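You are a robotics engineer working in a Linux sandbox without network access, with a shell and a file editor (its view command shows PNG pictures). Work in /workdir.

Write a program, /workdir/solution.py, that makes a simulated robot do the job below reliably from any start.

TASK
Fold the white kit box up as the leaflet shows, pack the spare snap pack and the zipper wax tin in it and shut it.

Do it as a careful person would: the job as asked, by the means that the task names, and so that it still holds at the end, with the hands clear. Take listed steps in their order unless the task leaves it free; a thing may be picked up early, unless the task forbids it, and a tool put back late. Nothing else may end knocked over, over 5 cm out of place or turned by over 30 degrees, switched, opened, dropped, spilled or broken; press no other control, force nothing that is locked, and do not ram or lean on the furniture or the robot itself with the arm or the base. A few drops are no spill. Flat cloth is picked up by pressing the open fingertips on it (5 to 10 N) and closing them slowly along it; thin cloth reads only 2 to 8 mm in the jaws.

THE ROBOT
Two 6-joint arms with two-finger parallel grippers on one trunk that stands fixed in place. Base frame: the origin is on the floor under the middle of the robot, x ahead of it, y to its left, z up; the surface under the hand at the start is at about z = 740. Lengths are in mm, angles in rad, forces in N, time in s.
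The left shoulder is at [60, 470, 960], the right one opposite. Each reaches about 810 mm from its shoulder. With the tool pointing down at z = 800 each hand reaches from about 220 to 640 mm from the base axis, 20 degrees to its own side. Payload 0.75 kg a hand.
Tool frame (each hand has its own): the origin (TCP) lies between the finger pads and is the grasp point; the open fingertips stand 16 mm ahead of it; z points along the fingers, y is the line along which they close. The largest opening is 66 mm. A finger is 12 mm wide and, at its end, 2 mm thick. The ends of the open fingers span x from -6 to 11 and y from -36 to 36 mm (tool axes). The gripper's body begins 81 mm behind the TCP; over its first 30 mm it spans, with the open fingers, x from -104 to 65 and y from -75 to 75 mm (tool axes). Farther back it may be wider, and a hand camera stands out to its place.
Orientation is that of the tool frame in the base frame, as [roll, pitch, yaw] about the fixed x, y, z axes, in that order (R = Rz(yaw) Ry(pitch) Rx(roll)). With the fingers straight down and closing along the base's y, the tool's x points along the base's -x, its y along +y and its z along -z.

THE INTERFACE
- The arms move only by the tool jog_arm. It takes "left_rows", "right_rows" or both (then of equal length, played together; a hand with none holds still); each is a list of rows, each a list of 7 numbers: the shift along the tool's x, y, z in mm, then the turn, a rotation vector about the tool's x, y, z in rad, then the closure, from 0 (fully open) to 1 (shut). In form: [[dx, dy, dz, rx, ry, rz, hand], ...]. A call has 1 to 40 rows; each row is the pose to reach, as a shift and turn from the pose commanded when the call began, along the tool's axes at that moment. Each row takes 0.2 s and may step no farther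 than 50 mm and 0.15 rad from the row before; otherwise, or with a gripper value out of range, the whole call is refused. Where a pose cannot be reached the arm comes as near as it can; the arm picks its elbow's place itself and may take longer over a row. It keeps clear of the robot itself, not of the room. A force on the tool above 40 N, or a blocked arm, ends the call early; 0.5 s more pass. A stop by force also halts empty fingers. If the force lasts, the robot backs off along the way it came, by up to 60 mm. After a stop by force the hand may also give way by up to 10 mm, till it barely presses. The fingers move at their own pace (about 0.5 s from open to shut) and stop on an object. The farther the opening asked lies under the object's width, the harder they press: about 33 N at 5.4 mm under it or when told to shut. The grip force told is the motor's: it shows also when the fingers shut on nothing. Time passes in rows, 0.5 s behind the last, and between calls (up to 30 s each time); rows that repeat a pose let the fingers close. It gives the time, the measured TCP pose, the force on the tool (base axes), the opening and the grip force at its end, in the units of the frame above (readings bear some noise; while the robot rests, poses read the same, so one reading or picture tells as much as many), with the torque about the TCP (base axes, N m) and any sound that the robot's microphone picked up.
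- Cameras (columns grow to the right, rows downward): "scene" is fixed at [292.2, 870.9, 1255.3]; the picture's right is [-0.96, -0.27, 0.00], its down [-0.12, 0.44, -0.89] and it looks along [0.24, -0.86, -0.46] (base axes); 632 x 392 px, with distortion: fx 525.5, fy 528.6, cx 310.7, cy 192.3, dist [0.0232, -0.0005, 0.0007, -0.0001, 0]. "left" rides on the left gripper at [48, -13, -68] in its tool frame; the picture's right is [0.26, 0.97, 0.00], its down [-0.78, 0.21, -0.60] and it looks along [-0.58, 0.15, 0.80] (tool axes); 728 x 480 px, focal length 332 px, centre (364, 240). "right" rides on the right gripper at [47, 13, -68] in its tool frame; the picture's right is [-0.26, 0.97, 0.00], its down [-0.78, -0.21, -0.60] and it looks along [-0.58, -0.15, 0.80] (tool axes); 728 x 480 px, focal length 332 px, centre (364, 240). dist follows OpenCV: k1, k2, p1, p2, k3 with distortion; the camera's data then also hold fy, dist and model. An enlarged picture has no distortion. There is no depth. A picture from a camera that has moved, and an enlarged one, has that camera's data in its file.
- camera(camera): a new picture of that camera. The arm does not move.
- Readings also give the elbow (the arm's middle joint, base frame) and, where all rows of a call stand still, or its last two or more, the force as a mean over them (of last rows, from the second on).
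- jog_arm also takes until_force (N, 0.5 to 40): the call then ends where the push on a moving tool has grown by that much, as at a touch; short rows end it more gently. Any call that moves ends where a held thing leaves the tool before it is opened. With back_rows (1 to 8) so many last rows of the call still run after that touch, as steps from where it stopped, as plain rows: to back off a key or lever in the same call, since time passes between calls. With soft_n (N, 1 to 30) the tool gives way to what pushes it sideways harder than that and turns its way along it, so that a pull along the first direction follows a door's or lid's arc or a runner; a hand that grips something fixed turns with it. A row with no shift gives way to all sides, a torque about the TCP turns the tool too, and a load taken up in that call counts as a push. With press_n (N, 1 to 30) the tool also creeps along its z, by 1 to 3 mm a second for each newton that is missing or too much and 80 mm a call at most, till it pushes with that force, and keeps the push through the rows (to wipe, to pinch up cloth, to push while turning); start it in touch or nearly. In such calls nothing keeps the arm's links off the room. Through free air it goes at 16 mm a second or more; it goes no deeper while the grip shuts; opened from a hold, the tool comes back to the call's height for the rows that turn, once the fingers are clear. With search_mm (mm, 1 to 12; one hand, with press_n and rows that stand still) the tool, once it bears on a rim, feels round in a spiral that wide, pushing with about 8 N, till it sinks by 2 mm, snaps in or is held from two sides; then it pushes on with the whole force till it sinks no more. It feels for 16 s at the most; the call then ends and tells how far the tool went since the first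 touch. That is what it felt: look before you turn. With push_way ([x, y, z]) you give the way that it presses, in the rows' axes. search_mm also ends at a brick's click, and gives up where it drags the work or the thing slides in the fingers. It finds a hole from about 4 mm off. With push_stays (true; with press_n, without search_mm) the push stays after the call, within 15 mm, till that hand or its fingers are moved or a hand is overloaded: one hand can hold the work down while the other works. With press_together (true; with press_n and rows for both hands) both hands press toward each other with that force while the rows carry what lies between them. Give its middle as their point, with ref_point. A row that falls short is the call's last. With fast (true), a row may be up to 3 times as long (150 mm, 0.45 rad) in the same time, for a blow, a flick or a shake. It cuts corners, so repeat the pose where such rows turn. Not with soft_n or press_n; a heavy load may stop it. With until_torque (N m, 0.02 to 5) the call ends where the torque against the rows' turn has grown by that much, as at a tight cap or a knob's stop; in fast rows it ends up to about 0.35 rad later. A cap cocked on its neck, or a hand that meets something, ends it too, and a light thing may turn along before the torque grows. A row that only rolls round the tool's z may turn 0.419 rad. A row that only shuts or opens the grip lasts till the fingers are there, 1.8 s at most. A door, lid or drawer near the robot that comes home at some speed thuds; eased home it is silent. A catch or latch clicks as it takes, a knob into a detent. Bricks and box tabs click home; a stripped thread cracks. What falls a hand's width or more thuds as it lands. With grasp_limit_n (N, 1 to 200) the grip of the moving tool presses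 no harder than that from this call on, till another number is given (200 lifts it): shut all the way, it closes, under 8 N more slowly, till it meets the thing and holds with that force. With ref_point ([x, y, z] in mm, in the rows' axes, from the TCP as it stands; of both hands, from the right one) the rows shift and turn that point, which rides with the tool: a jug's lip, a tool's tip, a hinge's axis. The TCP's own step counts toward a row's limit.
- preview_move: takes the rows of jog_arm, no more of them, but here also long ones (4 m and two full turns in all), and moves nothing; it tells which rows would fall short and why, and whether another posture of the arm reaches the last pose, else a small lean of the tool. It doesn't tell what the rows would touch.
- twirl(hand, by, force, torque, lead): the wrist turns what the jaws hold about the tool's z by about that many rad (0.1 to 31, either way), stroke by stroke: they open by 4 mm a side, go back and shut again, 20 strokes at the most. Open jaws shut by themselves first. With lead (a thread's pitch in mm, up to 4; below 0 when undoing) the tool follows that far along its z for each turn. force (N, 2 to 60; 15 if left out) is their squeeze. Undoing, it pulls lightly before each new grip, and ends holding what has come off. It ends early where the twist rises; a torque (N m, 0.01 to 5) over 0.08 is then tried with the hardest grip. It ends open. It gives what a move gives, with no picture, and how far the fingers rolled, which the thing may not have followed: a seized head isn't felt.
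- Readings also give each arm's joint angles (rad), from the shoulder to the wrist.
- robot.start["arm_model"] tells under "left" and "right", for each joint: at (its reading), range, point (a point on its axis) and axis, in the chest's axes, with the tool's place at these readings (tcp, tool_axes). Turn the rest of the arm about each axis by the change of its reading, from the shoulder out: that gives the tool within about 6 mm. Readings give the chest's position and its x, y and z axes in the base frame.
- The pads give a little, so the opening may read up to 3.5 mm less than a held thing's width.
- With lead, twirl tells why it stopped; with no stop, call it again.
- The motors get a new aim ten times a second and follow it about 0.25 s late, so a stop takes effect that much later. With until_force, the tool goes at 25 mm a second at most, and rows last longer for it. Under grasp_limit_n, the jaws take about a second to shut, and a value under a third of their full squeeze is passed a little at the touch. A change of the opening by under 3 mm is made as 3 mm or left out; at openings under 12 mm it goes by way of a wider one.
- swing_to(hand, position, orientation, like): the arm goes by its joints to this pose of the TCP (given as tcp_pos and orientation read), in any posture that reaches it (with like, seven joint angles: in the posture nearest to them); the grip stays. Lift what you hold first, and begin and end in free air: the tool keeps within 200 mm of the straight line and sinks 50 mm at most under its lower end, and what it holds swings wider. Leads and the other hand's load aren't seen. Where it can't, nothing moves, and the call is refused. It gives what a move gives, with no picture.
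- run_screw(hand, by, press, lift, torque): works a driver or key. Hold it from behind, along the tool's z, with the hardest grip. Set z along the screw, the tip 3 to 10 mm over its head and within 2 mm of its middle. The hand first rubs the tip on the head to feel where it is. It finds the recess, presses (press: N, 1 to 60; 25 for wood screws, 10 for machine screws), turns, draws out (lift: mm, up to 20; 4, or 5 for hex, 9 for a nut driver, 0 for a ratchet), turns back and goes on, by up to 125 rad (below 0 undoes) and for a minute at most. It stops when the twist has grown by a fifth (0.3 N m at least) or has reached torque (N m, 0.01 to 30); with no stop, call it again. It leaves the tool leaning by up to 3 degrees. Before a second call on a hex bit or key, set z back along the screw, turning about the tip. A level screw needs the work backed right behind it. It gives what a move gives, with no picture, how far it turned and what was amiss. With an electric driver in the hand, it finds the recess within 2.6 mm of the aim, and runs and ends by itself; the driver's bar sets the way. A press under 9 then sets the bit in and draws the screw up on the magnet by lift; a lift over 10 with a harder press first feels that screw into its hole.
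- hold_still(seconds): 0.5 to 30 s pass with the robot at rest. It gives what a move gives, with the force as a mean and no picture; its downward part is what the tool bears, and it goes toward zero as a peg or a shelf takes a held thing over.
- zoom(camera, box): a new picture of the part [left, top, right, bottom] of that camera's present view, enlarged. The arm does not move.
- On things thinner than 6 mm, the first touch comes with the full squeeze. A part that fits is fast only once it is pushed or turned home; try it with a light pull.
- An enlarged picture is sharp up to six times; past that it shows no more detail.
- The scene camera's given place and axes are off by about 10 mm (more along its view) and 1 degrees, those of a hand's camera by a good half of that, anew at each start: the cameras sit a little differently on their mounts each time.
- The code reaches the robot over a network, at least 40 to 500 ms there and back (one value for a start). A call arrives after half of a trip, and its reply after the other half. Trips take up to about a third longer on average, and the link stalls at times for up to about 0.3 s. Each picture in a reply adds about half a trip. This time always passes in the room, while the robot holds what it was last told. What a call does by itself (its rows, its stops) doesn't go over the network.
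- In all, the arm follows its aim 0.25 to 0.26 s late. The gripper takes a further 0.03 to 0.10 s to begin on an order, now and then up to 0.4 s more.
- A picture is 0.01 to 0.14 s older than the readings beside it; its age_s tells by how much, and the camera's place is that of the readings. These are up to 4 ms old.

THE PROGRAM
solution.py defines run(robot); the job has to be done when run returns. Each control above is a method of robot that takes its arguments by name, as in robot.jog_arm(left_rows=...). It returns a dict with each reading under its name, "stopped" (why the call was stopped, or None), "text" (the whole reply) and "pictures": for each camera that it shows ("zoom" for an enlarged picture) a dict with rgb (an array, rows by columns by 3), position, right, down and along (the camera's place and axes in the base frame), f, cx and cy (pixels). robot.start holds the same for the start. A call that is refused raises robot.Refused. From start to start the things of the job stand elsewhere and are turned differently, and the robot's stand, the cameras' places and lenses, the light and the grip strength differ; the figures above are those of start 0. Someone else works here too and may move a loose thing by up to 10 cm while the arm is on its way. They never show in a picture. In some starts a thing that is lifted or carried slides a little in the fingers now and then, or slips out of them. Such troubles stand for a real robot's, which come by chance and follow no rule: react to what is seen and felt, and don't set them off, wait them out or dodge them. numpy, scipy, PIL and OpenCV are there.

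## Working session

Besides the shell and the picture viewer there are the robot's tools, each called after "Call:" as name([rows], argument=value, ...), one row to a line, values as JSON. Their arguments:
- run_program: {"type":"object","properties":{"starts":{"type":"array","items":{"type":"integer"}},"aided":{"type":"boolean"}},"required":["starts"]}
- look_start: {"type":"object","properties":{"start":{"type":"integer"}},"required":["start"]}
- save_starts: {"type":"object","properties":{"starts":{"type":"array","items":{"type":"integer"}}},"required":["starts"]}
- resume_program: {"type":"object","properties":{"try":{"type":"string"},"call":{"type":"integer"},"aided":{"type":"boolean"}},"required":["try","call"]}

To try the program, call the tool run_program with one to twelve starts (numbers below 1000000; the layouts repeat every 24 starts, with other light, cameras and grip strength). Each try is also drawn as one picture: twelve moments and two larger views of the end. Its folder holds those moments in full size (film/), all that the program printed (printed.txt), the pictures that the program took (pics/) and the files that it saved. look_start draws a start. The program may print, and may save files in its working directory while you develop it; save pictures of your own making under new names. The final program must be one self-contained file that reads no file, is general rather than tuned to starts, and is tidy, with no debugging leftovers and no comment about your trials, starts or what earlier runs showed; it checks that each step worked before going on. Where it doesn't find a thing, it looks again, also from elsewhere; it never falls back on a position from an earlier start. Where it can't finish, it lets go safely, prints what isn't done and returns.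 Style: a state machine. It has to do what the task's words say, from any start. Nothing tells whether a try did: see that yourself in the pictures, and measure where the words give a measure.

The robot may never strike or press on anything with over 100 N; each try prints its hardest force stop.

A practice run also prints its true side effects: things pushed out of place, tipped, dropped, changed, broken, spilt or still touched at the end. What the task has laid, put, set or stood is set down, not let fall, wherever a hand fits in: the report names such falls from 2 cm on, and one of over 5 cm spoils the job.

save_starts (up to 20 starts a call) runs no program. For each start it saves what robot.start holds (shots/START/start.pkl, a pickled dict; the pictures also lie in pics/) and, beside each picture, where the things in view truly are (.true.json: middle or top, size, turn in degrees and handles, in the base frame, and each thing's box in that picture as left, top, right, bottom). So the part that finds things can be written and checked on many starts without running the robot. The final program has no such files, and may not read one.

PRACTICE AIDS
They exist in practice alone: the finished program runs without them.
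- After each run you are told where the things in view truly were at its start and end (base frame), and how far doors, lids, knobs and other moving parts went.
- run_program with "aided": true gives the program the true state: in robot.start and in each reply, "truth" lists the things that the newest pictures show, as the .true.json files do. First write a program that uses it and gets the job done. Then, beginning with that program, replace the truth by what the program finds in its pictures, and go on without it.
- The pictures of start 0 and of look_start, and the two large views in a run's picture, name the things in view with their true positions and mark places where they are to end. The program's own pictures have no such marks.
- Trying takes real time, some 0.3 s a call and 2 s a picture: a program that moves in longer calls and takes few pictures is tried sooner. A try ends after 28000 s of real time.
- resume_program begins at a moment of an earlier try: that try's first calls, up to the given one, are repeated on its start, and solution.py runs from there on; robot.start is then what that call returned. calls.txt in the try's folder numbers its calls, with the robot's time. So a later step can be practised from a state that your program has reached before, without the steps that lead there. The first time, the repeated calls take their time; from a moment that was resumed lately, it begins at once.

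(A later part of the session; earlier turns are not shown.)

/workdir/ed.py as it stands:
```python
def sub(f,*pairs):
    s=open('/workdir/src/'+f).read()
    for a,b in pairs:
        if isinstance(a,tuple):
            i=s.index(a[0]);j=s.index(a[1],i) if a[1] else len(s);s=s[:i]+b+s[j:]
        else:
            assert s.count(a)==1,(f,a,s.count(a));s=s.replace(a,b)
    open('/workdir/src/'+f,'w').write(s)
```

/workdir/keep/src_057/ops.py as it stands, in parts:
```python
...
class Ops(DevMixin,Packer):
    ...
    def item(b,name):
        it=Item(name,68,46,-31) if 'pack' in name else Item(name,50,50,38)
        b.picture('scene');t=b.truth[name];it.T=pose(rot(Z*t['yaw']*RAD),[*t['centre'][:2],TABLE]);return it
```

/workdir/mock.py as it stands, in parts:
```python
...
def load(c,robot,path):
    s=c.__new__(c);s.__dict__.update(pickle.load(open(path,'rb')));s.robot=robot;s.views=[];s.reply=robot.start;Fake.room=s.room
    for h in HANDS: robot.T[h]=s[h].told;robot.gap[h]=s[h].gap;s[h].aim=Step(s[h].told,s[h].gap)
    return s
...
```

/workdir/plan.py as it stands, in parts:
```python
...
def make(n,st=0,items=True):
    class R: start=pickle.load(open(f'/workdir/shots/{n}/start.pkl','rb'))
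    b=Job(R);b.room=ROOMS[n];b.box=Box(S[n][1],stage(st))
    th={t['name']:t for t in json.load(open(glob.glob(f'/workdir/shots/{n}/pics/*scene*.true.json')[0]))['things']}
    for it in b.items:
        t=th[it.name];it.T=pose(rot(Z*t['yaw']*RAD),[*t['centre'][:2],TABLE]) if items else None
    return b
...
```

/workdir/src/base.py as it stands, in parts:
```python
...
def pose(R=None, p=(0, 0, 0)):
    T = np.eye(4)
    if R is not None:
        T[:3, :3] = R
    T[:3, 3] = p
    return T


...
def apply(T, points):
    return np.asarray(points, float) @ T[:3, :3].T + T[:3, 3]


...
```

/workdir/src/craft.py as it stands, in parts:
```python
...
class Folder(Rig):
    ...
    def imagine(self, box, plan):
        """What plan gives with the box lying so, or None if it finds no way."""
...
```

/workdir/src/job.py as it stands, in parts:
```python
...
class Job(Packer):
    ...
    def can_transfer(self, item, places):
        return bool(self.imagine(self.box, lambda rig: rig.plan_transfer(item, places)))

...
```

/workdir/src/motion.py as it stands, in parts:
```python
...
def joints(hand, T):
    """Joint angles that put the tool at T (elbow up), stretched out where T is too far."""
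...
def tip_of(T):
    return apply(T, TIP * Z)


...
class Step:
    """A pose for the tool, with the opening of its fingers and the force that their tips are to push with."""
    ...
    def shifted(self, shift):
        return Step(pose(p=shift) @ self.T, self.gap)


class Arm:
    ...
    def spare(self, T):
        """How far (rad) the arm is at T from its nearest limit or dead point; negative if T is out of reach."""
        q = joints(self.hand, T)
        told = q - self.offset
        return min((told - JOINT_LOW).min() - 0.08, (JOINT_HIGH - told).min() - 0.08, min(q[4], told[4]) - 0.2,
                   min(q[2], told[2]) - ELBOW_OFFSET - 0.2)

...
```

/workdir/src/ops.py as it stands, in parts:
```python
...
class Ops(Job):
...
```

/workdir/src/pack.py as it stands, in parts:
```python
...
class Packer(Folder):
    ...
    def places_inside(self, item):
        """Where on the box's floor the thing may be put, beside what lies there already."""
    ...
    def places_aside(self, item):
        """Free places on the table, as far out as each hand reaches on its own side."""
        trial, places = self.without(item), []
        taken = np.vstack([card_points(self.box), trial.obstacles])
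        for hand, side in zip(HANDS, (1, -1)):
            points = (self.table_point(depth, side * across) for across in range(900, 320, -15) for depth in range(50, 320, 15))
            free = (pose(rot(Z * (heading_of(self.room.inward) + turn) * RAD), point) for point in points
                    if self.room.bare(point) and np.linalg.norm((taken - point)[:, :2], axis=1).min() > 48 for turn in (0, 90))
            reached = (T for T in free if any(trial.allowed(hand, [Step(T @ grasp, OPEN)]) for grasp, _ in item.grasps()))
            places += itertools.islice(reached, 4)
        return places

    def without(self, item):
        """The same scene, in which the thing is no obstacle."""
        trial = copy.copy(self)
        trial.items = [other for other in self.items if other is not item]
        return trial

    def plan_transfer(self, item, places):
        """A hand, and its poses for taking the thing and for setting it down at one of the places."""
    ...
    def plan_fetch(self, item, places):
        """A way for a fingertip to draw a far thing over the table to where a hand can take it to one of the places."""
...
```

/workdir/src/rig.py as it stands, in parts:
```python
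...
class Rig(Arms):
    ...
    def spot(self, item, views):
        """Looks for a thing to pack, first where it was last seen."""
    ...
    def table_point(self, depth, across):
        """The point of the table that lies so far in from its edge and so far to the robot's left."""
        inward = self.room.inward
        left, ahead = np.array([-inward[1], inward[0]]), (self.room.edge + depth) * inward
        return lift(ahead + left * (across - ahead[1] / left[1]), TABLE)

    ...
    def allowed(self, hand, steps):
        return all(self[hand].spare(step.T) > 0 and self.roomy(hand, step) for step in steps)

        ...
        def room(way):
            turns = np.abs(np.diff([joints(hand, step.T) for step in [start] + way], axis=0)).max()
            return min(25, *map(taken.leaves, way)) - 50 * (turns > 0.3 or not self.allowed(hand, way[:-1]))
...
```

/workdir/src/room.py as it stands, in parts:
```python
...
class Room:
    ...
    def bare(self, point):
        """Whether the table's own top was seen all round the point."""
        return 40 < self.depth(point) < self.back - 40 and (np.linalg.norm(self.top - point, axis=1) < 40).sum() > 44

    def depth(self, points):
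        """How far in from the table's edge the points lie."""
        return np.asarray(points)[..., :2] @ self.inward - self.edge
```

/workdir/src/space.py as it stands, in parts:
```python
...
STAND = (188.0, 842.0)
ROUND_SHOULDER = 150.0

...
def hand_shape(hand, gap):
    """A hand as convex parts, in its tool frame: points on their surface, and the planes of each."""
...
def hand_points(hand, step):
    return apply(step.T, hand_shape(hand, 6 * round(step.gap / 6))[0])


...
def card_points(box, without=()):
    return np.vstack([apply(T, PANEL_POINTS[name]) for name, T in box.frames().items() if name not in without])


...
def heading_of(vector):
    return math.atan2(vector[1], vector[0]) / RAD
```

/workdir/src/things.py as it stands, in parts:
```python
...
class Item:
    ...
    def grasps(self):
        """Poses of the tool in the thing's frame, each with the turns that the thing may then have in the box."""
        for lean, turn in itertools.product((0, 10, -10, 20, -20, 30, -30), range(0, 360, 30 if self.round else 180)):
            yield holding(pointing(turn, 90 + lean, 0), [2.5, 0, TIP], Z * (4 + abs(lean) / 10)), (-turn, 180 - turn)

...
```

```bash
cd /workdir && cat t39.py; ls shots/14/pics; python - <<'E'
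import cv2,glob
f=sorted(glob.glob('/workdir/shots/14/pics/*scene.png'))[0]
im=cv2.imread(f);cv2.imwrite('/workdir/pics/m.png',cv2.resize(im,None,fx=2,fy=2))
E
cat plan.py
```

```text
from plan import *
import time
b=make(14,0)
for it in b.items:
    t=time.time();P=b.places_aside(it);print(it.name,[T[:2,3].round() for T in P],time.time()-t,b.can_transfer(it,P))
taken=card_points(b.box)
for x in range(400,180,-20):
    print(x,''.join(('#' if np.linalg.norm((taken-[x,y,0])[:,:2],axis=1).min()<1+5 else '+' if np.linalg.norm((taken-[x,y,0])[:,:2],axis=1).min()<50 else 'R' if any(b.allowed('left',[Step(pose(rot(Z*a*RAD),[x,y,740])@g,OPEN)]) for a in (44,134) for g,_ in b.items[1].grasps()) else 'o') if b.room.bare(np.array([x,y,740.])) else '.' for y in range(700,200,-10)))
000_left.json
000_left.png
000_left.true.json
000_right.json
000_right.png
000_right.true.json
000_scene.json
000_scene.png
000_scene.true.json
import os;os.environ['OMP_NUM_THREADS']=os.environ['OPENBLAS_NUM_THREADS']='1'
import sys,json,glob; sys.path.insert(0,'/workdir/src')
from ops import *
S=pickle.load(open('/workdir/scenes.pkl','rb'));ROOMS=pickle.load(open('/workdir/rooms.pkl','rb'))
def stage(n):
    A={}
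    if n>=1: A|={('side',s):87.5 for s in(-1,1)}|{('ear',s,w):-15 for s in(-1,1) for w in(-1,1)}
    if n>=2: A|={('ear',s,w):90 for s in(-1,1) for w in(-1,1)}
    if n>=3: A|={'front':45}
    if n>=4: A|={'front':90,'top':93,'inner':87}
    if n>=5: A|={('wing',s):97 for s in(-1,1)}
    if n>=6: A|={'flap':61}
    if n>=7: A|={'back':40}
    return A
def make(n,st=0,items=True):
    class R: start=pickle.load(open(f'/workdir/shots/{n}/start.pkl','rb'))
    b=Job(R);b.room=ROOMS[n];b.box=Box(S[n][1],stage(st))
    th={t['name']:t for t in json.load(open(glob.glob(f'/workdir/shots/{n}/pics/*scene*.true.json')[0]))['things']}
    for it in b.items:
        t=th[it.name];it.T=pose(rot(Z*t['yaw']*RAD),[*t['centre'][:2],TABLE]) if items else None
    return b
def fmap(b,plans,depths,turns,acrosses):
    for t in turns:
        print('turn',t,'across',acrosses)
        for d in depths:
            row=[]
            for a in acrosses:
                box=b.station(d,t,a);row.append(''.join(k if b.imagine(box,p) else '.' for k,p in plans.items())+('*' if abs(b.room.depth(box.T[:3,3])-d)>1 or abs(box.T[1,3]-a)>4 else ' '))
            print('  ',d,*row)
```

View /workdir/pics/m.png

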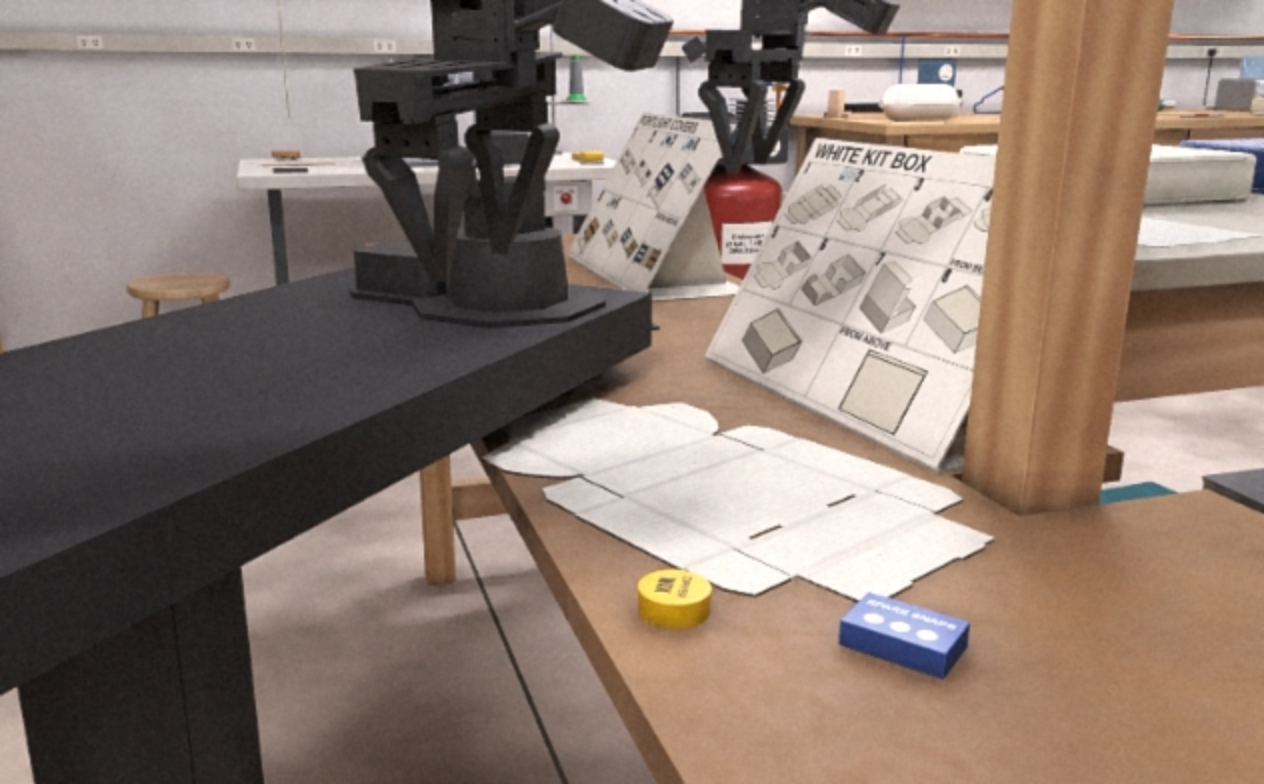

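```bash
cd /workdir && time python t39.py
```

```text
spare snap pack [] 0.28656649589538574 False
zipper wax tin [array([285., 546.]), array([285., 546.]), array([306., 546.]), array([306., 546.])] 0.3602416515350342 False
400 .........................#+#######################
380 .......................+##########################
360 .....................+++##########################
340 ...................+++++++#############+##########
320 .................R++++++############+#############
300 ...............RR+++++############################
280 .............ooo+++++####+########+##############.
260 ...........ooooo++++##+########+###############...
240 .........ooooooo++++++######+################.....
220 .......ooooooooooo+++++####################.......
200 ........................###########+#####.........
real	0m1.797s
user	0m1.696s
sys	0m0.070s
```

```bash
cd /workdir && cat > t43.py <<'E'
from plan import *
import rig
b=make(14,0)
taken=card_points(b.box)
def q2(T): return np.degrees(joints('left',T)[2])
for thr,lim in ((130,180),(130,152),(140,152),(150,180)):
  rig.ROUND_SHOULDER=thr;print(thr,lim,'y 700..450')
  for x in range(360,200,-15):
    def cell(y):
        p=np.array([x,y,740.])
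        if not b.room.bare(p): return '.'
        if np.linalg.norm((taken-p)[:,:2],axis=1).min()<48: return '+'
        n=sum(b.allowed('left',[s:=Step(pose(p=p)@g,59),s.shifted(80*Z)]) and q2(s.T)<lim and q2(s.shifted(80*Z).T)<lim for g,_ in b.items[1].grasps())
        return 'o' if n==0 else str(min(n,9))
    print(x,''.join(cell(y) for y in range(700,450,-10)))
E
python t43.py
```

```text
130 180 y 700..450
360 .....................++++
345 ....................+++++
330 ..................+++++++
315 .................3+++++++
300 ...............23++++++++
285 ..............23+++++++++
270 ............1134+++++++++
255 ...........oooo2+++++++++
240 .........ooooo211++++++++
225 .......oooooooo122+++++++
210 .......................++
130 152 y 700..450
360 .....................++++
345 ....................+++++
330 ..................+++++++
315 .................3+++++++
300 ...............o1++++++++
285 ..............12+++++++++
270 ............1134+++++++++
255 ...........oooo2+++++++++
240 .........ooooo211++++++++
225 .......oooooooo122+++++++
210 .......................++
140 152 y 700..450
360 .....................++++
345 ....................+++++
330 ..................+++++++
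315 .................3+++++++
300 ...............o1++++++++
285 ..............12+++++++++
270 ............ooo1+++++++++
255 ...........oooo2+++++++++
240 .........oooooooo++++++++
225 .......ooooooooo11+++++++
210 .......................++
150 180 y 700..450
360 .....................++++
345 ....................+++++
330 ..................+++++++
315 .................3+++++++
300 ...............o2++++++++
285 ..............12+++++++++
270 ............oooo+++++++++
255 ...........ooooo+++++++++
240 .........oooooooo++++++++
225 .......ooooooooooo+++++++
210 .......................++
```

```bash
cd /workdir && python - <<'E'
from ed import sub
sub('space.py',("ROUND_SHOULDER = 150.0","ROUND_SHOULDER = 132.0"))
sub('pack.py',(('''        """Free places on the table, as far out as each hand reaches on its own side."""''','''    def without(self, item):'''),
'''        """Free places on the table, as far out along its edge as each hand reaches on its own side."""
        trial, places = self.without(item), []
        taken = np.vstack([card_points(self.box), trial.obstacles])
        spots = sorted(itertools.product(range(50, 320, 10), range(330, 900, 10)), key=lambda spot: spot[0] / 2 - spot[1])
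        grasps = [grasp for grasp, turns in item.grasps() if 0 in turns]
        for hand, side in zip(HANDS, (1, -1)):
            points = (self.table_point(depth, side * across) for depth, across in spots)
            free = (pose(rot(Z * turn * RAD), point) for point in points
                    if self.room.bare(point) and np.linalg.norm((taken - point)[:, :2], axis=1).min() > 48 for turn in range(0, 180, 30))
            reached = (T for T in free for grasp in grasps
                       if trial.allowed(hand, [Step(pose(p=up * Z) @ T @ grasp, OPEN) for up in (0, 80)]))
            places += itertools.islice(reached, 5)
        return places

'''))
E
cat > t44.py <<'E'
from plan import *
import time
b=make(14,0)
for it in b.items[::-1]:
    t=time.time();P=b.places_aside(it);print(it.name,[(*T[:2,3].round(),round(heading_of(T[:2,0]))) for T in P],time.time()-t,b.can_transfer(it,P))
    if b.can_transfer(it,P):
        h,pick,put=b.plan_transfer(it,P);it.T=put.T@inv(pick.T)@it.T;print(h,it.T[:2,3],np.degrees(joints(h,put.T)),np.linalg.norm((hand_points(h,put)-SHOULDER[h])[:,:2],axis=1).min())
    else: print(b.imagine(b.box,lambda r:[tip_of(s.T) for s in r.plan_fetch(it,P)[1]]))
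E
python t44.py
```

```text
zipper wax tin [(np.float64(267.0), np.float64(571.0), 90), (np.float64(218.0), np.float64(550.0), 150), (np.float64(274.0), np.float64(564.0), 90), (np.float64(225.0), np.float64(543.0), 150), (np.float64(246.0), np.float64(550.0), 120)] 0.41507792472839355 True
left [274.3 564. ] [ -4.3  18.4 149.4  66.2  33.   22.8] 140.12468431384679
spare snap pack [] 0.37134718894958496 False
None
```

```bash
cd /workdir && sed -i 's|key=lambda spot: spot\[0\] / 2 - spot\[1\])|key=lambda spot: spot[0] - spot[1])|; s|places += itertools.islice(reached, 5)|places += itertools.islice(reached, 4)|' src/pack.py && python t44.py
```

```text
zipper wax tin [(np.float64(218.0), np.float64(550.0), 150), (np.float64(225.0), np.float64(543.0), 150), (np.float64(218.0), np.float64(521.0), 150), (np.float64(225.0), np.float64(528.0), 150)] 0.4062058925628662 True
left [225.3 528.3] [  0.7  21.5 140.   20.5  46.7  12.8] 143.64313871798277
spare snap pack [(np.float64(295.0), np.float64(557.0), 60), (np.float64(295.0), np.float64(557.0), 60), (np.float64(302.0), np.float64(550.0), 60), (np.float64(302.0), np.float64(535.0), 90)] 0.2644329071044922 True
left [302.3 549.7] [  3.9  13.4 151.7  78.7  16.8  47.3] 152.0140721361618
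```

```bash
cd /workdir && time python mock.py 14 | sed 's/#//g' | cut -c1-3000
```

```text
shifted zipper wax tin [225. 528.] shifted spare snap pack [302. 550.] slide [463.  26.] -46 single [569.  71.] s-> [569.  71.] 67 slide [463.  26.] -46 s-> [491.  12.] -5 carry [463.  26.] -46 c-> [463.  26.] -46 carry [419.  95.] -100 c-> [419.  95.] -100 carry [419.  95.] -112 c-> [419.  95.] -112 carry [500.  14.] 36 c-> [500.  14.] 36 carry [463.  57.] 32 c-> [463.  57.] 32 carry [594.  95.] 134 c-> [594.  95.] 134 carry [595. -14.] 64 c-> [599.   3.] 88 carry [595. -14.] 64 c-> [595. -14.] 64 carry [504.  95.] -156 c-> [591.  18.] 89 carry [504.  95.] -156 c-> [530.  99.] 172 carry [510.  95.] -156 c-> [510.  95.] -156 shifted zipper wax tin [546. 108.] shifted spare snap pack [483.  80.] END done 14 ok 448 calls 1016 s; cpu 151
real	2m31.070s
user	2m30.121s
sys	0m0.464s
```

Call:
run_program(starts=[62,86], aided=true)

```text
start 62: the program ran to its end; ended at 1506 s after 761 calls; force stops 0; side effects: none; picture: runs/073_start62/film.png
truly, at the start (base frame, mm): white kit box middle [416.0, 293.0, 741.0], turned 67.0 degrees; spare snap pack middle [585.0, 110.0, 749.0], turned -9.0 degrees; white kit box inside top [414.0, 294.0, 743.0], turned 67.0 degrees; zipper wax tin middle [437.0, 85.0, 749.0], turned -76.0 degrees; kit box leaflet middle [440.0, 625.0, 873.0], turned -38.0 degrees; white kit box right back ear middle [374.0, 434.0, 741.0], turned to 0.0 degrees (shut 90.0, open 0.0); white kit box right lid wing middle [283.0, 459.0, 741.0], turned to 0.0 degrees (shut 90.0, open 0.0); white kit box right side middle [460.0, 399.0, 741.0], turned to 0.0 degrees (shut 90.0, open 0.0); white kit box back wall middle [329.0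, 330.0, 741.0], turned to -0.0 degrees (shut 90.0, open 0.0); white kit box lid middle [247.0, 364.0, 741.0], turned to 0.0 degrees (shut 90.0, open 0.0); white kit box lid flap middle [169.0, 396.0, 741.0], turned to 0.0 degrees (shut 90.0, open 0.0); white kit box right front ear middle [545.0, 363.0, 741.0], turned to -0.0 degrees (shut 90.0, open 0.0); white kit box left lid wing middle [205.0, 270.0, 741.0], turned to 0.0 degrees (shut 90.0, open 0.0); white kit box left back ear middle [287.0, 224.0, 741.0], turned to 0.0 degrees (shut 90.0, open 0.0); white kit box front wall middle [503.0, 257.0, 741.0], turned to -0.0 degrees (shut 90.0, open 0.0); white kit box left side middle [372.0, 188.0, 741.0], turned to 0.0 degrees (shut 90.0, open 0.0)
truly, at the end (base frame, mm): white kit box middle [531.0, 98.0, 742.0], turned 164.0 degrees; spare snap pack middle [317.0, 533.0, 749.0], turned 59.0 degrees; white kit box inside top [530.0, 96.0, 743.0], turned 164.0 degrees; zipper wax tin middle [247.0, 559.0, 749.0], turned 43.0 degrees; white kit box right side middle [447.0, 122.0, 769.0], turned to 89.6 degrees (shut 90.0, open 0.0); white kit box lid flap middle [462.0, -147.0, 762.0], turned to 65.2 degrees (shut 90.0, open 0.0); white kit box wall top middle [548.0, 159.0, 797.0], turned to 84.7 degrees (shut 90.0, open 0.0); white kit box right lid wing middle [404.0, -60.0, 762.0], turned to 98.2 degrees (shut 90.0, open 0.0); white kit box right back ear middle [459.0, 54.0, 769.0], turned to 93.4 degrees (shut 90.0, open 0.0); white kit box inner wall middle [547.0, 155.0, 770.0], turned to 94.5 degrees (shut 90.0, open 0.0); white kit box front wall middle [549.0, 162.0, 769.0], turned to 89.5 degrees (shut 90.0, open 0.0); white kit box lid middle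 [481.0, -78.0, 742.0], turned to -0.0 degrees (shut 90.0, open 0.0); white kit box left lid wing middle [557.0, -103.0, 762.0], turned to 95.4 degrees (shut 90.0, open 0.0); white kit box left front ear middle [603.0, 143.0, 770.0], turned to 89.6 degrees (shut 90.0, open 0.0); white kit box back wall middle [505.0, 7.0, 742.0], turned to -0.0 degrees (shut 90.0, open 0.0); white kit box left back ear middle [569.0, 23.0, 770.0], turned to 92.8 degrees (shut 90.0, open 0.0)
truly, parts that move: white kit box right back ear turns from 90 (shut) to 0 (open) degrees: 0 at the start, -22.5 to 161.6 on the way, 93.4 at the end; white kit box right lid wing turns from 90 (shut) to 0 (open) degrees: 0 at the start, 0 to 167 on the way, 98.2 at the end; white kit box right side turns from 90 (shut) to 0 (open) degrees: 0 at the start, 0 to 144.5 on the way, 89.6 at the end; white kit box back wall turns from 90 (shut) to 0 (open) degrees: -0 at the start, -1.5 to 1.4 on the way, -0 at the end; white kit box lid turns from 90 (shut) to 0 (open) degrees: 0 at the start, -0.1 to 0.9 on the way, -0 at the end; white kit box lid flap turns from 90 (shut) to 0 (open) degrees: 0 at the start, 0 to 118.1 on the way, 65.2 at the end; white kit box right front ear turns from 90 (shut) to 0 (open) degrees: -0 at the start, -22.5 to 154 on the way, 89.6 at the end; white kit box left lid wing turns from 90 (shut) to 0 (open) degrees: 0 at the start, 0 to 163.2 on the way, 95.4 at the end

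start 86: the program ran to its end; ended at 1613 s after 729 calls; force stops 0; side effects: none; picture: runs/073_start86/film.png
truly, at the start (base frame, mm): white kit box middle [416.0, 293.0, 741.0], turned 67.0 degrees; spare snap pack middle [585.0, 110.0, 749.0], turned -9.0 degrees; white kit box inside top [414.0, 294.0, 743.0], turned 67.0 degrees; zipper wax tin middle [437.0, 85.0, 749.0], turned -75.0 degrees; kit box leaflet middle [440.0, 626.0, 873.0], turned -38.0 degrees; white kit box right back ear middle [374.0, 434.0, 741.0], turned to 0.0 degrees (shut 90.0, open 0.0); white kit box right lid wing middle [283.0, 459.0, 741.0], turned to 0.0 degrees (shut 90.0, open 0.0); white kit box back wall middle [329.0, 330.0, 741.0], turned to -0.0 degrees (shut 90.0, open 0.0); white kit box right side middle [460.0, 399.0, 741.0], turned to 0.0 degrees (shut 90.0, open 0.0); white kit box lid middle [247.0, 364.0, 741.0], turned to 0.0 degrees (shut 90.0, open 0.0); white kit box lid flap middle [169.0, 396.0, 741.0], turned to 0.0 degrees (shut 90.0, open 0.0); white kit box right front ear middle [545.0, 363.0, 741.0], turned to -0.0 degrees (shut 90.0, open 0.0); white kit box left lid wing middle [205.0, 270.0, 741.0], turned to 0.0 degrees (shut 90.0, open 0.0); white kit box left back ear middle [287.0, 224.0, 741.0], turned to 0.0 degrees (shut 90.0, open 0.0); white kit box front wall middle [503.0, 257.0, 741.0], turned to -0.0 degrees (shut 90.0, open 0.0); white kit box left side middle [372.0, 188.0, 741.0], turned to 0.0 degrees (shut 90.0, open 0.0)
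truly, at the end (base frame, mm): white kit box middle [492.0, 87.0, 741.0], turned -155.0 degrees; spare snap pack middle [520.0, 94.0, 752.0], turned 25.0 degrees; white kit box inside top [492.0, 86.0, 743.0], turned -155.0 degrees; zipper wax tin middle [247.0, 549.0, 749.0], turned 44.0 degrees; white kit box wall top middle [465.0, 145.0, 797.0], turned to 88.6 degrees (shut 90.0, open 0.0); white kit box right lid wing middle [481.0, -78.0, 833.0], turned to 97.1 degrees (shut 90.0, open 0.0); white kit box front wall middle [464.0, 148.0, 769.0], turned to 89.5 degrees (shut 90.0, open 0.0); white kit box inner wall middle [467.0, 142.0, 770.0], turned to 90.6 degrees (shut 90.0, open 0.0); white kit box right side middle [413.0, 51.0, 769.0], turned to 89.9 degrees (shut 90.0, open 0.0); white kit box lid flap middle [576.0, -93.0, 878.0], turned to 61.5 degrees (shut 90.0, open 0.0); white kit box right back ear middle [466.0, 7.0, 769.0], turned to 92.1 degrees (shut 90.0, open 0.0); white kit box lid middle [558.0, -55.0, 816.0], turned to -0.1 degrees (shut 90.0, open 0.0); white kit box left side middle [571.0, 124.0, 769.0], turned to 89.2 degrees (shut 90.0, open 0.0); white kit box left back ear middle [570.0, 56.0, 769.0], turned to 94.0 degrees (shut 90.0, open 0.0); white kit box back wall middle [529.0, 8.0, 759.0], turned to 39.7 degrees (shut 90.0, open 0.0); white kit box left lid wing middle [625.0, -11.0, 833.0], turned to 96.5 degrees (shut 90.0, open 0.0)
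truly, parts that move: white kit box right back ear turns from 90 (shut) to 0 (open) degrees: 0 at the start, -26.4 to 162 on the way, 92.1 at the end; white kit box right lid wing turns from 90 (shut) to 0 (open) degrees: 0 at the start, 0 to 165 on the way, 97.1 at the end; white kit box back wall turns from 90 (shut) to 0 (open) degrees: -0 at the start, -1.5 to 90.5 on the way, 39.7 at the end; white kit box right side turns from 90 (shut) to 0 (open) degrees: 0 at the start, 0 to 145.8 on the way, 89.9 at the end; white kit box lid turns from 90 (shut) to 0 (open) degrees: 0 at the start, -0.3 to 9.7 on the way, -0.1 at the end; white kit box lid flap turns from 90 (shut) to 0 (open) degrees: 0 at the start, 0 to 116.4 on the way, 61.5 at the end; white kit box right front ear turns from 90 (shut) to 0 (open) degrees: -0 at the start, -26.4 to 158.9 on the way, 89.6 at the end; white kit box left lid wing turns from 90 (shut) to 0 (open) degrees: 0 at the start, 0 to 164.9 on the way, 96.5 at the end
```

```bash
cd /workdir && cat brief.py; for n in 62 86; do echo == $n; grep -v "^    \(confirm\|items\|probe\)\|^#==\|holder" runs/073_start$n/log.txt | cut -c1-210 | awk '/^look/{sub(/ [sewfitb][^ ]*=[-0-9]+( [a-z][^ ]*=[-0-9]+)* est:/," est:")}1' | cut -c1-170; done | head -230
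```

```text
import sys,re,os
for d in sys.argv[1:]:
    f=d+'/log.txt' if os.path.exists(d+'/log.txt') else d+'/printed.txt'
    out=[];prev={}
    for l in open(f):
        l=l.rstrip()
        if l.startswith('#--'):
            m=re.match(r'#-- (.*) (\d+) call (\d+)',l);w=re.sub(r"folding |[(),' ]|packing the |the ",'',m[1])[:10];out.append(f"| {w}"+(f'#{m[2]}' if m[2]!='1' else '')+f'@{m[3]}')
        elif l.startswith(('#carry','#slide','#fetch','#search')): out.append(l.split()[0][1:].upper())
        elif l.startswith('In state'): out.append('<'+l[9:]+'>')
        elif l.startswith('look'):
            A=dict(re.findall(r'([a-z+-]+)=(-?\d+)',l.split('est:')[0]));A.pop('t');ch=[f'{k}={v}' for k,v in A.items() if abs(int(v)-int(prev.get(k,0)))>3];prev|=A
            out+=ch
            if 'est:' in l:
                E=dict(re.findall(r'([a-z+-]+)=(-?\d+)',l.split('est:')[1]));out+=[f'(est {k}={v})' for k,v in E.items() if abs(int(v)-int(prev.get(k,v)))>4]
            m=re.search(r'fit ([\d.]+)',l)
            if m and float(m[1])<.6: out.append('fit'+m[1])
        elif l.startswith('  !'): out.append('!'+l.split("['")[-1].split('["')[-1][:38].replace('heard: ',''))
        elif l.startswith('  ~') and 'white' in l: out.append('~box')
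        elif l.startswith(('END','Not done','Trace')): out.append(l[:200])
    print(d[5:],' '.join(out)[:int(os.environ.get('W',1500))])
== 62
#-- finding the box 1 call 0
misfits [0.4 2.6 1.9 1.8 1.7 1.1 3.2 2.1 2.1 1.9 1. ] room 45.9 313 334
look #35 t=65  est:  fit 0.95 moved [ 0.2 -0.2 -0.1] tilt 0 true-est [-1.  -5.9 -1. ]
#-- folding ('side', -1) 1 call 35
#-- taking the zipper wax tin 1 call 35
  ~ 37 zipper wax tin [437.0, 85.0, 749.0] -> [473.0, 50.0, 749.0] tilt 0
    aim False [ 39.7 -38.6   0. ]
    aim True [0.8 0.  0. ]
  ~ 54 zipper wax tin [476.0, 45.0, 749.0] -> [473.0, 46.0, 817.0] tilt 1
  ~ 55 zipper wax tin [473.0, 46.0, 817.0] -> [248.0, 557.0, 813.0] tilt 1
  ~ 58 zipper wax tin [245.0, 561.0, 815.0] -> [252.0, 559.0, 760.0] tilt 1
#shifted zipper wax tin [242. 563.]
look #69 t=140  est:  fit 0.96 moved [0.2 0.2 0. ] tilt 0 true-est [-1.2 -6.2 -1.1]
#-- taking the spare snap pack 1 call 69
    aim True [-5.5 -1.4  0.3]
  ~ 82 spare snap pack [585.0, 111.0, 749.0] -> [590.0, 108.0, 827.0] tilt 1
  ~ 85 spare snap pack [587.0, 110.0, 827.0] -> [322.0, 534.0, 824.0] tilt 1
  ~ 88 spare snap pack [319.0, 536.0, 823.0] -> [320.0, 534.0, 762.0] tilt 1
#shifted spare snap pack [314. 535.]
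look #98 t=175  est:  fit 0.96 moved [-0.1 -0.6 -0. ] tilt 0 true-est [-1.1 -5.5 -1. ]
#-- folding ('side', -1) 2 call 98
#slide [481.  26.] -44
#single [585.  74.]
#s-> [585.  74.] 68
look #112 t=198  est:  fit 0.98 moved [-3.6  7.4 -4.8] tilt 0 true-est [-3.8 -7.2 -0.2]
#slide [481.  26.] -44
#s-> [504.  14.] -11
look #127 t=219  est:  fit 0.10 moved [0. 0. 0.] tilt 0 true-est [ 32.3 -18.2  15.1]
look #132 t=219  est:  fit 0.88 moved [0.8 0.1 0.1] tilt 0 true-est [-6.2 -6.9 -0.6]
look #159 est: s-=87 e--=-14 e-+=-14 fit 0.75 moved [-4.5 11.2 -0.7] tilt 0 true-est [-4.7 -6.1 -0.9]
#-- folding ('side', 1) 1 call 159
#carry [481.  26.] -44
#c-> [482.  25.] -44
look #174 est:  fit 0.93 moved [-0.6 -0.8 -0.2] tilt 0 true-est [-4.1 -6.3 -0.4]
look #201 est: s+=0 e+-=-0 e++=1 fit 0.94 moved [-2.  3. -0.] tilt 0 true-est [-4.1 -6.3 -0.4]
#-- folding ('side', 1) 2 call 201
look #227 est: s+=0 e+-=-0 e++=1 fit 0.94 moved [-2.8  2.7  0.1] tilt 0 true-est [-3.3 -5.9 -0.5]
#-- folding ('side', 1) 3 call 227
look #254 est: s+=0 e+-=-0 e++=1 fit 0.95 moved [-2.6  3.2  0. ] tilt 0 true-est [-3.7 -6.2 -0.6]
#-- folding ('side', 1) 4 call 254
look #279 est: s+=83 e+-=-1 e++=-0 fit 0.92 moved [-1.4  1.8 -0.3] tilt 0 true-est [-5.3 -6.  -0.3]
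#-- folding ('side', 1) 5 call 279
look #306 est: s+=86 e+-=-9 e++=-9 fit 0.90 moved [-2.   4.3  0.1] tilt 0 true-est [-4.3 -6.3 -0.4]
#-- folding ('ear', -1, 1) 1 call 306
#carry [431.  96.] -98
#c-> [431.  97.] -98
look #322 est:  fit 0.90 moved [-1.3  0.  -0.2] tilt 0 true-est [-4.3 -5.  -0.6]
look #348 est: s-=84 e-+=94 fit 0.88 moved [ 0.2  2.8 -2. ] tilt 0 true-est [-4.6 -5.8 -0.6]
#-- folding ('ear', -1, -1) 1 call 348
look #374 est: s-=84 e--=95 fit 0.87 moved [-2.9  0.2 -1.6] tilt 0 true-est [-4.6 -6.  -0.9]
#-- folding ('ear', 1, 1) 1 call 374
#carry [431.  96.] -110
#c-> [432.  96.] -110
look #389 est:  fit 0.86 moved [ 1.5 -0.2 -0.2] tilt 0 true-est [-5.6 -4.7 -0.6]
#carry [431.  96.] -122
#c-> [431.  97.] -123
look #405 est:  fit 0.83 moved [-0.8  1.1 -0.1] tilt 0 true-est [-4.4 -5.3 -0.3]
look #431 est: s+=85 e++=96 fit 0.81 moved [-4.8 -6.7  2.3] tilt 0 true-est [-5.5 -5.7 -0.6]
#-- folding ('ear', 1, -1) 1 call 431
look #458 est: s+=86 e+-=91 fit 0.85 moved [-3.8  5.7 -0.2] tilt 0 true-est [-4.7 -5.4 -0.4]
#-- folding front 1 call 458
#carry [517.  14.] 38
#c-> [486.   5.] -4
look #473 est:  fit 0.83 moved [-0.6 -4.1 -0.4] tilt 0 true-est [-4.4 -6.9 -0.4]
#carry [517.  14.] 38
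#c-> [518.  14.] 38
look #489 est:  fit 0.85 moved [-1.4 -0.9 -0. ] tilt 0 true-est [-4.6 -6.9 -0.5]
look #513 est: front=42 fit 0.80 moved [-7.6  0.8 -0.3] tilt 0 true-est [-4.  -6.7 -0.2]
#-- rolling the front wall in 1 call 513
#carry [465.  56.] 34
#c-> [466.  55.] 34
look #528 est:  fit 0.82 moved [ 0.  -1.4  0.1] tilt 0 true-est [-3.9 -6.3 -0.3]
#carry [424.  96.] 34
#c-> [426.  94.] 34
look #545 est:  fit 0.82 moved [ 2.2 -3.5 -0.2] tilt 0 true-est [-2.9 -4.5 -1.2]
  ! 566 ['heard: click, click']
look #578 est: front=91 fit 0.83 moved [ 0.3  2.3 -0.4] tilt 0 true-est [-3.2 -6.9 -0.8]
#-- locking its tabs 1 call 578
look #593 est: front=91 fit 0.83 moved [ 0.2 -0.1 -0. ] tilt 0 true-est [-4.4 -6.8 -0.7]
#-- folding ('wing', -1) 1 call 593
#carry [610.  96.] 136
#c-> [614.  96.] 136
look #610 est:  fit 0.88 moved [ 0.3  0.9 -0.2] tilt 0 true-est [-2.6 -8.2 -0.7]
look #636 est: w-=-1 fit 0.88 moved [-2.3  3.2 -0.4] tilt 0 true-est [-3.3 -8.3 -0.2]
#-- folding ('wing', -1) 2 call 636
look #662 est: w-=96 fit 0.88 moved [-3.7  2.9 -0.4] tilt 0 true-est [-3.6 -7.2 -0.8]
#-- folding ('wing', 1) 1 call 662
#carry [610.  96.] 141
#c-> [610.  98.] 141
look #679 est:  fit 0.87 moved [ 0.7 -0.7 -0.5] tilt 0 true-est [-3.4 -7.  -0.6]
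look #704 est: w+=99 fit 0.84 moved [-1.7 -1.   0. ] tilt 0 true-est [-3.7 -7.  -0.7]
#-- folding flap 1 call 704
#carry [593.   7.] 66
#c-> [593.   7.] 66
look #720 est:  fit 0.85 moved [ 2.9 -0.7 -0.3] tilt 0 true-est [-4.8 -7.3 -0.4]
look #747 est: flap=69 fit 0.82 moved [ 1.3 -3.6  0.8] tilt 0 true-est [-3.1 -8.7 -0.2]
#-- folding back 1 call 747
#carry [518.  96.] -154
#c-> [556. 100.] 165
END cap
== 86
#-- finding the box 1 call 0
misfits [0.8 1.9 1.7 2.1 1.8 2.5 2.3 2.5 1.8 2.3 0.7] room 45.7 314 330
look #35 t=73  est:  fit 0.91 moved [ 1.  -0.7 -0.2] tilt 0 true-est [-1.9 -5.6 -0.9]
#-- folding ('side', -1) 1 call 35
#-- taking the zipper wax tin 1 call 35
    aim True [ 1.1 -1.6  0. ]
  ~ 48 zipper wax tin [437.0, 86.0, 749.0] -> [437.0, 82.0, 820.0] tilt 0
  ~ 50 zipper wax tin [437.0, 85.0, 818.0] -> [245.0, 551.0, 818.0] tilt 0
  ~ 52 zipper wax tin [245.0, 552.0, 818.0] -> [251.0, 547.0, 758.0] tilt 1
#shifted zipper wax tin [243. 551.]
look #63 t=146  est:  fit 0.94 moved [0.  0.9 0. ] tilt 0 true-est [-1.9 -6.4 -0.9]
#-- taking the spare snap pack 1 call 63
    aim True [-6.8 -1.6  0.4]
  ~ 76 spare snap pack [585.0, 107.0, 749.0] -> [582.0, 110.0, 817.0] tilt 0
  ~ 78 spare snap pack [583.0, 110.0, 820.0] -> [324.0, 525.0, 815.0] tilt 0
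  ~ 80 spare snap pack [323.0, 525.0, 815.0] -> [326.0, 527.0, 759.0] tilt 0
#shifted spare snap pack [322. 530.]
look #91 t=183  est:  fit 0.92 moved [ 0.2 -0.2 -0. ] tilt 0 true-est [-2.1 -6.2 -0.8]
#-- folding ('side', -1) 2 call 91
#slide [478.  24.] -44
#single [583.  71.]
#s-> [583.  71.] 68
look #104 t=207  est:  fit 0.95 moved [-7.7 11.9 -1.8] tilt 0 true-est [-3.2 -6.1 -0.1]
#slide [478.  24.] -44
#s-> [502.  12.] -10
look #119 t=230  est:  fit 0.09 moved [0. 0. 0.] tilt 0 true-est [ 32.3 -16.6  16.3]
look #124 t=230  est:  fit 0.92 moved [ 0.9 -0.3  0.1] tilt 0 true-est [-6.4 -6.  -0.6]
look #148 est: s-=86 e--=-12 e-+=-12 fit 0.79 moved [-1.5 11.5 -0.1] tilt 0 true-est [-3.9 -6.5 -0.4]
#-- folding ('side', 1) 1 call 148
#carry [478.  24.] -44
#c-> [478.  23.] -44
look #164 est:  fit 0.93 moved [-0.5 -1.4 -0.9] tilt 0 true-est [-3.6 -5.1 -0. ]
look #190 est: s+=84 e+-=-7 e++=-6 fit 0.91 moved [-2.1  4.  -0. ] tilt 0 true-est [-4.5 -5.1  0. ]
#-- folding ('side', 1) 2 call 190
look #217 est: s+=87 e+-=-11 e++=-11 fit 0.90 moved [-2.   3.4  0.1] tilt 0 true-est [-4.4 -5.5 -0.1]
#-- folding ('ear', -1, 1) 1 call 217
#carry [431.  96.] -98
#c-> [432.  96.] -98
look #233 est:  fit 0.94 moved [ 2.5 -0.9 -0.7] tilt 0 true-est [-5.6 -4.7 -0.1]
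look #260 est: s-=85 e-+=95 fit 0.92 moved [ 0.9  3.  -2.3] tilt 0 true-est [-4.5 -5.7 -0.7]
#-- folding ('ear', -1, -1) 1 call 260
look #286 est: s-=86 e--=96 fit 0.92 moved [-2.6 -1.1 -1.8] tilt 0 true-est [-3.9 -6.7 -0.9]
#-- folding ('ear', 1, 1) 1 call 286
#carry [417.  96.] -110
#c-> [416.  96.] -110
look #300 est:  fit 0.87 moved [ 0.3 -0.3 -0.6] tilt 0 true-est [-4.4 -5.8 -0.3]
look #328 est: s+=85 e++=93 fit 0.89 moved [-3.3 -4.3  2.4] tilt 0 true-est [-5.1 -5.5 -0.6]
#-- folding ('ear', 1, -1) 1 call 328
look #356 est: s+=86 e+-=94 fit 0.91 moved [-2.7 -0.2  0.6] tilt 0 true-est [-4.4 -5.3 -0.3]
#-- folding front 1 call 356
#carry [516.  14.] 38
#c-> [515.  15.] 38
look #373 est:  fit 0.88 moved [-0.1  0.3 -0.6] tilt 0 true-est [-4.8 -6.2 -1. ]
look #399 est: front=45 fit 0.84 moved [-5.2  1.7  0.8] tilt 0 true-est [-4.6 -7.  -0.8]
#-- rolling the front wall in 1 call 399
#carry [465.  56.] 34
#c-> [464.  55.] 34
look #416 est:  fit 0.81 moved [ 0.3 -0.9  0.1] tilt 0 true-est [-5.4 -7.   0. ]
  ! 431 ['heard: click, click']
look #443 est: front=91 fit 0.84 moved [-0.4  0.6  0.5] tilt 0 true-est [-5.  -6.6 -0.5]
#-- locking its tabs 1 call 443
look #456 est: front=90 fit 0.86 moved [-2.4  2.  -0. ] tilt 0 true-est [-4.6 -6.6 -0.5]
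#-- folding ('wing', -1) 1 call 456
#carry [610.  96.] 136
#c-> [610.  96.] 136
look #473 est:  fit 0.92 moved [-1.5 -4.2 -0.6] tilt 0 true-est [-4.1 -6.2 -0.9]
look #500 est: w-=96 fit 0.89 moved [-1.   4.7 -0.6] tilt 0 true-est [-3.1 -6.9 -0.3]
#-- folding ('wing', 1) 1 call 500
#carry [610.  96.] 131
#c-> [609.  95.] 131
look #515 est:  fit 0.93 moved [-1.2 -2.3 -0.8] tilt 0 true-est [-3.  -6.5 -0.8]
look #542 est: w+=98 fit 0.89 moved [  1.7 -12.1   2. ] tilt 0 true-est [-3.7 -7.4 -0.8]
#-- folding flap 1 call 542
#carry [592.   7.] 66
#c-> [591.   7.] 66
look #557 est:  fit 0.86 moved [-1.1 -1.8 -0.8] tilt 0 true-est [-4.8 -6.2 -0.1]
look #584 est: flap=66 fit 0.84 moved [ 1.9 -3.4  0.7] tilt 0 true-est [-4.7 -6.8 -0.7]
#-- folding back 1 call 584
#carry [518.  96.] -154
#c-> [547.  98.] 164
look #601 est:  fit 0.78 moved [ 0.1 -1.9 -0.7] tilt 0 true-est [-3.5 -6.6 -0.4]
#carry [518.  96.] -154
#c-> [522.  95.] -154
look #618 est:  fit 0.82 moved [ 2.5 -1.7 -1. ] tilt 0 true-est [-4.4 -6.6 -0.5]
look #644 est: back=40 fit 0.75 moved [-2.7  8.5  0.3] tilt 0 true-est [-4.7 -8.1 -0.8]
#carry [496.  96.] -154
#c-> [496.  95.] -154
look #659 est:  fit 0.78 moved [-0.4 -0.6 -0.4] tilt 0 true-est [-3.5 -6.4 -0.3]
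#-- taking the spare snap pack 2 call 659
    aim True [-1.3 -6.3 -6.2]
  ~ 672 spare snap pack [329.0, 524.0, 749.0] -> [325.0, 527.0, 816.0] tilt 1
  ~ 674 spare snap pack [325.0, 525.0, 820.0] -> [513.0, 96.0, 813.0] tilt 1
  ~ 677 spare snap pack [523.0, 96.0, 821.0] -> [521.0, 102.0, 752.0] tilt 1
#shifted spare snap pack [525. 105.]
look #689 est:  fit 0.78 moved [ 0.3 -0.4 -0. ] tilt 0 true-est [-3.8 -7.  -0.3]
While packing the snap pack and the tin: there is no place on the table where the hands have room for it.
#-- getting on with packing the snap pack and the tin 1 call 689
look #697 est:  fit 0.78 moved [0.  0.8 0.1] tilt 0 true-est [-3.8 -7.8 -0.3]
While packing the snap pack and the tin: there is no place on the table where the hands have room for it.
#-- getting on with packing the snap pack and the tin 2 call 697
look #705 est:  fit 0.76 moved [-0.1 -0.8  0.2] tilt 0 true-est [-3.7 -7.  -0.6]
While packing the snap pack and the tin: there is no place on the table where the hands have room for it.
#-- getting on with packing the snap pack and the tin 3 call 705
look #713 est:  fit 0.78 moved [-0.3  0.2 -0.2] tilt 0 true-est [-3.4 -7.2 -0.4]
While packing the snap pack and the tin: there is no place on the table where the hands have room for it.
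#-- getting on with packing the snap pack and the tin 4 call 713
look #721 est:  fit 0.76 moved [ 0.1 -1.2  0.2] tilt 0 true-est [-3.4 -6.1 -0.6]
While packing the snap pack and the tin: there is no place on the table where the hands have room for it.
#-- getting on with packing the snap pack and the tin 5 call 721
look #729 est:  fit 0.78 moved [ 0.2  1.4 -0.3] tilt 0 true-est [-3.6 -7.5 -0.3]
While packing the snap pack and the tin: there is no place on the table where the hands have room for it.
#-- getting on with packing the snap pack and the tin 6 call 729
END getting on with packing the snap pack and the tin did not work
```

```bash
cd /workdir && awk "/folding \('side', 1\) 1/,/folding \('ear', -1, 1\)/" runs/073_start62/log.txt | grep -v items | cut -c1-200; sed -n 174,202p runs/073_start62/calls.txt | cut -c1-200; ls runs/073_start62 runs/073_start86
```

```text
#-- folding ('side', 1) 1 call 159
#carry [481.  26.] -44
    confirm 506 0.77 [-1.2  1.9  0.1]
#c-> [482.  25.] -44
look #174 t=304 s-=86 e--=-14 e-+=-14 est:  fit 0.93 moved [-0.6 -0.8 -0.2] tilt 0 true-est [-4.1 -6.3 -0.4]
  holder left [-20.  33.] pitch 75
    confirm 547 0.89 [-1.2  1.7 -0. ]
    probe s-=86 e--=-14 e-+=-14 tilt 0 true-est [-5.1 -4.3 -0.4] gap 66.0 F [-1.4 -1.2  2.2] err [-3.8  1.4 -1. ]
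look #201 t=360 s-=86 e--=-14 e-+=-14 est: s+=0 e+-=-0 e++=1 fit 0.94 moved [-2.  3. -0.] tilt 0 true-est [-4.1 -6.3 -0.4]
#== state sides call 201
#-- folding ('side', 1) 2 call 201
  holder left [-19.  34.] pitch 75
    confirm 559 0.89 [-1.1  1.4  0.2]
    probe s-=86 e--=-14 e-+=-14 tilt 0 true-est [-6.1 -4.3 -0.4] gap 66.0 F [-5.1 -3.8  3.2] err [-1.9 -0.4 -2.8]
look #227 t=432 s-=86 e--=-14 e-+=-14 est: s+=0 e+-=-0 e++=1 fit 0.94 moved [-2.8  2.7  0.1] tilt 0 true-est [-3.3 -5.9 -0.5]
#== state sides call 227
#-- folding ('side', 1) 3 call 227
  holder left [-20.  33.] pitch 75
    confirm 551 0.89 [-0.5  1.1  0. ]
    probe s-=86 e--=-14 e-+=-14 tilt 0 true-est [-6.3 -3.9 -0.5] gap 66.0 F [-2.1 -1.9  2.3] err [-0.4 -2.3 -1.1]
look #254 t=495 s-=86 e--=-14 e-+=-14 est: s+=0 e+-=-0 e++=1 fit 0.95 moved [-2.6  3.2  0. ] tilt 0 true-est [-3.7 -6.2 -0.6]
#== state sides call 254
#-- folding ('side', 1) 4 call 254
  holder left [-20.  33.] pitch 75
    confirm 552 0.89 [-0.8  1.3  0.1]
    probe s-=86 e--=-14 e-+=-14 s+=141 e+-=-13 e++=-13 tilt 0 true-est [-6.7 -4.2 -0.6] gap 65.5 F [ 1.  -3.6  9. ] err [ 7.3 -2.4  9.5]
look #279 t=558 s-=86 e--=-14 e-+=-14 s+=82 e+-=-1 e++=-1 est: s+=83 e+-=-1 e++=-0 fit 0.92 moved [-1.4  1.8 -0.3] tilt 0 true-est [-5.3 -6.  -0.3]
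#== state sides call 279
#-- folding ('side', 1) 5 call 279
  holder left [-19.  34.] pitch 75
    confirm 577 0.86 [-1.5  2.   0.3]
    probe s-=86 e--=-14 e-+=-14 s+=144 e+-=-22 e++=-22 tilt 0 true-est [-6.3 -3.  -0.3] gap 65.5 F [ 2.8 -2.8 10.3] err [ 7.9 -2.3 12.3]
look #306 t=630 s-=86 e--=-14 e-+=-14 s+=86 e+-=-9 e++=-9 est: s+=86 e+-=-9 e++=-9 fit 0.90 moved [-2.   4.3  0.1] tilt 0 true-est [-4.3 -6.3 -0.4]
#== state sides call 306
#== state ears call 306
#-- folding ('ear', -1, 1) 1 call 306
174 304.5 s camera
175 306.1 s jog_arm
176 309.1 s jog_arm
177 309.2 s zoom
178 310.8 s jog_arm
179 311.6 s jog_arm
180 312.4 s jog_arm
181 314.2 s jog_arm
182 315.1 s jog_arm
183 322.3 s jog_arm
184 323.7 s jog_arm
185 324.5 s jog_arm
186 325.3 s jog_arm
187 328.3 s jog_arm
188 333.4 s jog_arm
189 340.0 s hold_still
190 340.1 s camera
191 344.0 s jog_arm
192 345.0 s jog_arm
193 346.8 s jog_arm
194 347.6 s jog_arm
195 355.5 s jog_arm
196 356.7 s jog_arm
197 359.8 s jog_arm
198 359.9 s camera
199 360.0 s zoom
200 360.2 s camera
201 360.4 s camera
202 370.5 s jog_arm
runs/073_start62:
calls.txt
film
film.png
log.txt
looks.pkl
pics
printed.txt
solution.py
state_159.pkl
state_201.pkl
state_227.pkl
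state_254.pkl
state_279.pkl
state_306.pkl
state_348.pkl
state_35.pkl
state_374.pkl
state_431.pkl
state_458.pkl
state_513.pkl
state_578.pkl
state_593.pkl
state_636.pkl
state_662.pkl
state_704.pkl
state_747.pkl
state_98.pkl

runs/073_start86:
calls.txt
film
film.png
log.txt
looks.pkl
pics
printed.txt
solution.py
state_148.pkl
state_190.pkl
state_217.pkl
state_260.pkl
state_286.pkl
state_328.pkl
state_35.pkl
state_356.pkl
state_399.pkl
state_443.pkl
state_456.pkl
state_500.pkl
state_542.pkl
state_584.pkl
state_644.pkl
state_689.pkl
state_697.pkl
state_705.pkl
state_713.pkl
state_721.pkl
state_729.pkl
state_91.pkl
```

```bash
cd /workdir && cat > t45.py <<'E'
from plan import *
class R: start={}
b=Ops.load(R,'runs/073_start86/state_689.pkl');it=b.items[1]
print(it.T[:3,3],it.put,it.packed,b.items[0].packed,b.room.back,heading_of(b.room.inward),b.room.edge)
tr=b.without(it);hand='left'
for g,turns in it.grasps():
    for gap in (66,60):
        st=Step(it.T@g,gap)
        p=apply(st.T,hand_shape(hand,gap)[0][:88]);p2=p+80*Z
        r=(np.linalg.norm((p-SHOULDER[hand])[:,:2],axis=1).min()-132,b.room.back-8-b.room.depth(p).max(),100*b[hand].spare(st.T),100*b[hand].spare(st.shifted(80*Z).T),(p[p[:,2]<842,0].min()-188))
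        if min(r)>-10: print(turns,gap,round(np.degrees(np.arccos(-g[2,2]))),np.round(r))
print([T[:2,3] for T in b.places_inside(it)])
E
python t45.py
```

```text
[246.9 557.7 740. ] True False False 330.0428178175971 45.740245160852325 314.4452101108936
(-300, -120) 66 10 [-1. -8. 19. 45. -8.]
(-300, -120) 60 10 [-1. -8. 19. 45. -8.]
(-120, 60) 66 10 [-1. -9. 19. 45. -9.]
(-120, 60) 60 10 [-1. -9. 19. 45. -9.]
(-300, -120) 66 20 [ 2. -4. 34. 49.  0.]
(-300, -120) 60 20 [ 2. -4. 34. 49.  0.]
(-120, 60) 66 20 [ 2. -5. 33. 48. -1.]
(-120, 60) 60 20 [ 2. -5. 33. 48. -1.]
(-300, -120) 66 30 [ 7.  0. 49. 53.  8.]
(-300, -120) 60 30 [ 7.  0. 49. 53.  8.]
(-120, 60) 66 30 [ 6. -0. 21. 48.  7.]
(-120, 60) 60 30 [ 6. -0. 21. 48.  7.]
[array([462.7,  75.1]), array([531.4, 107.5])]
```

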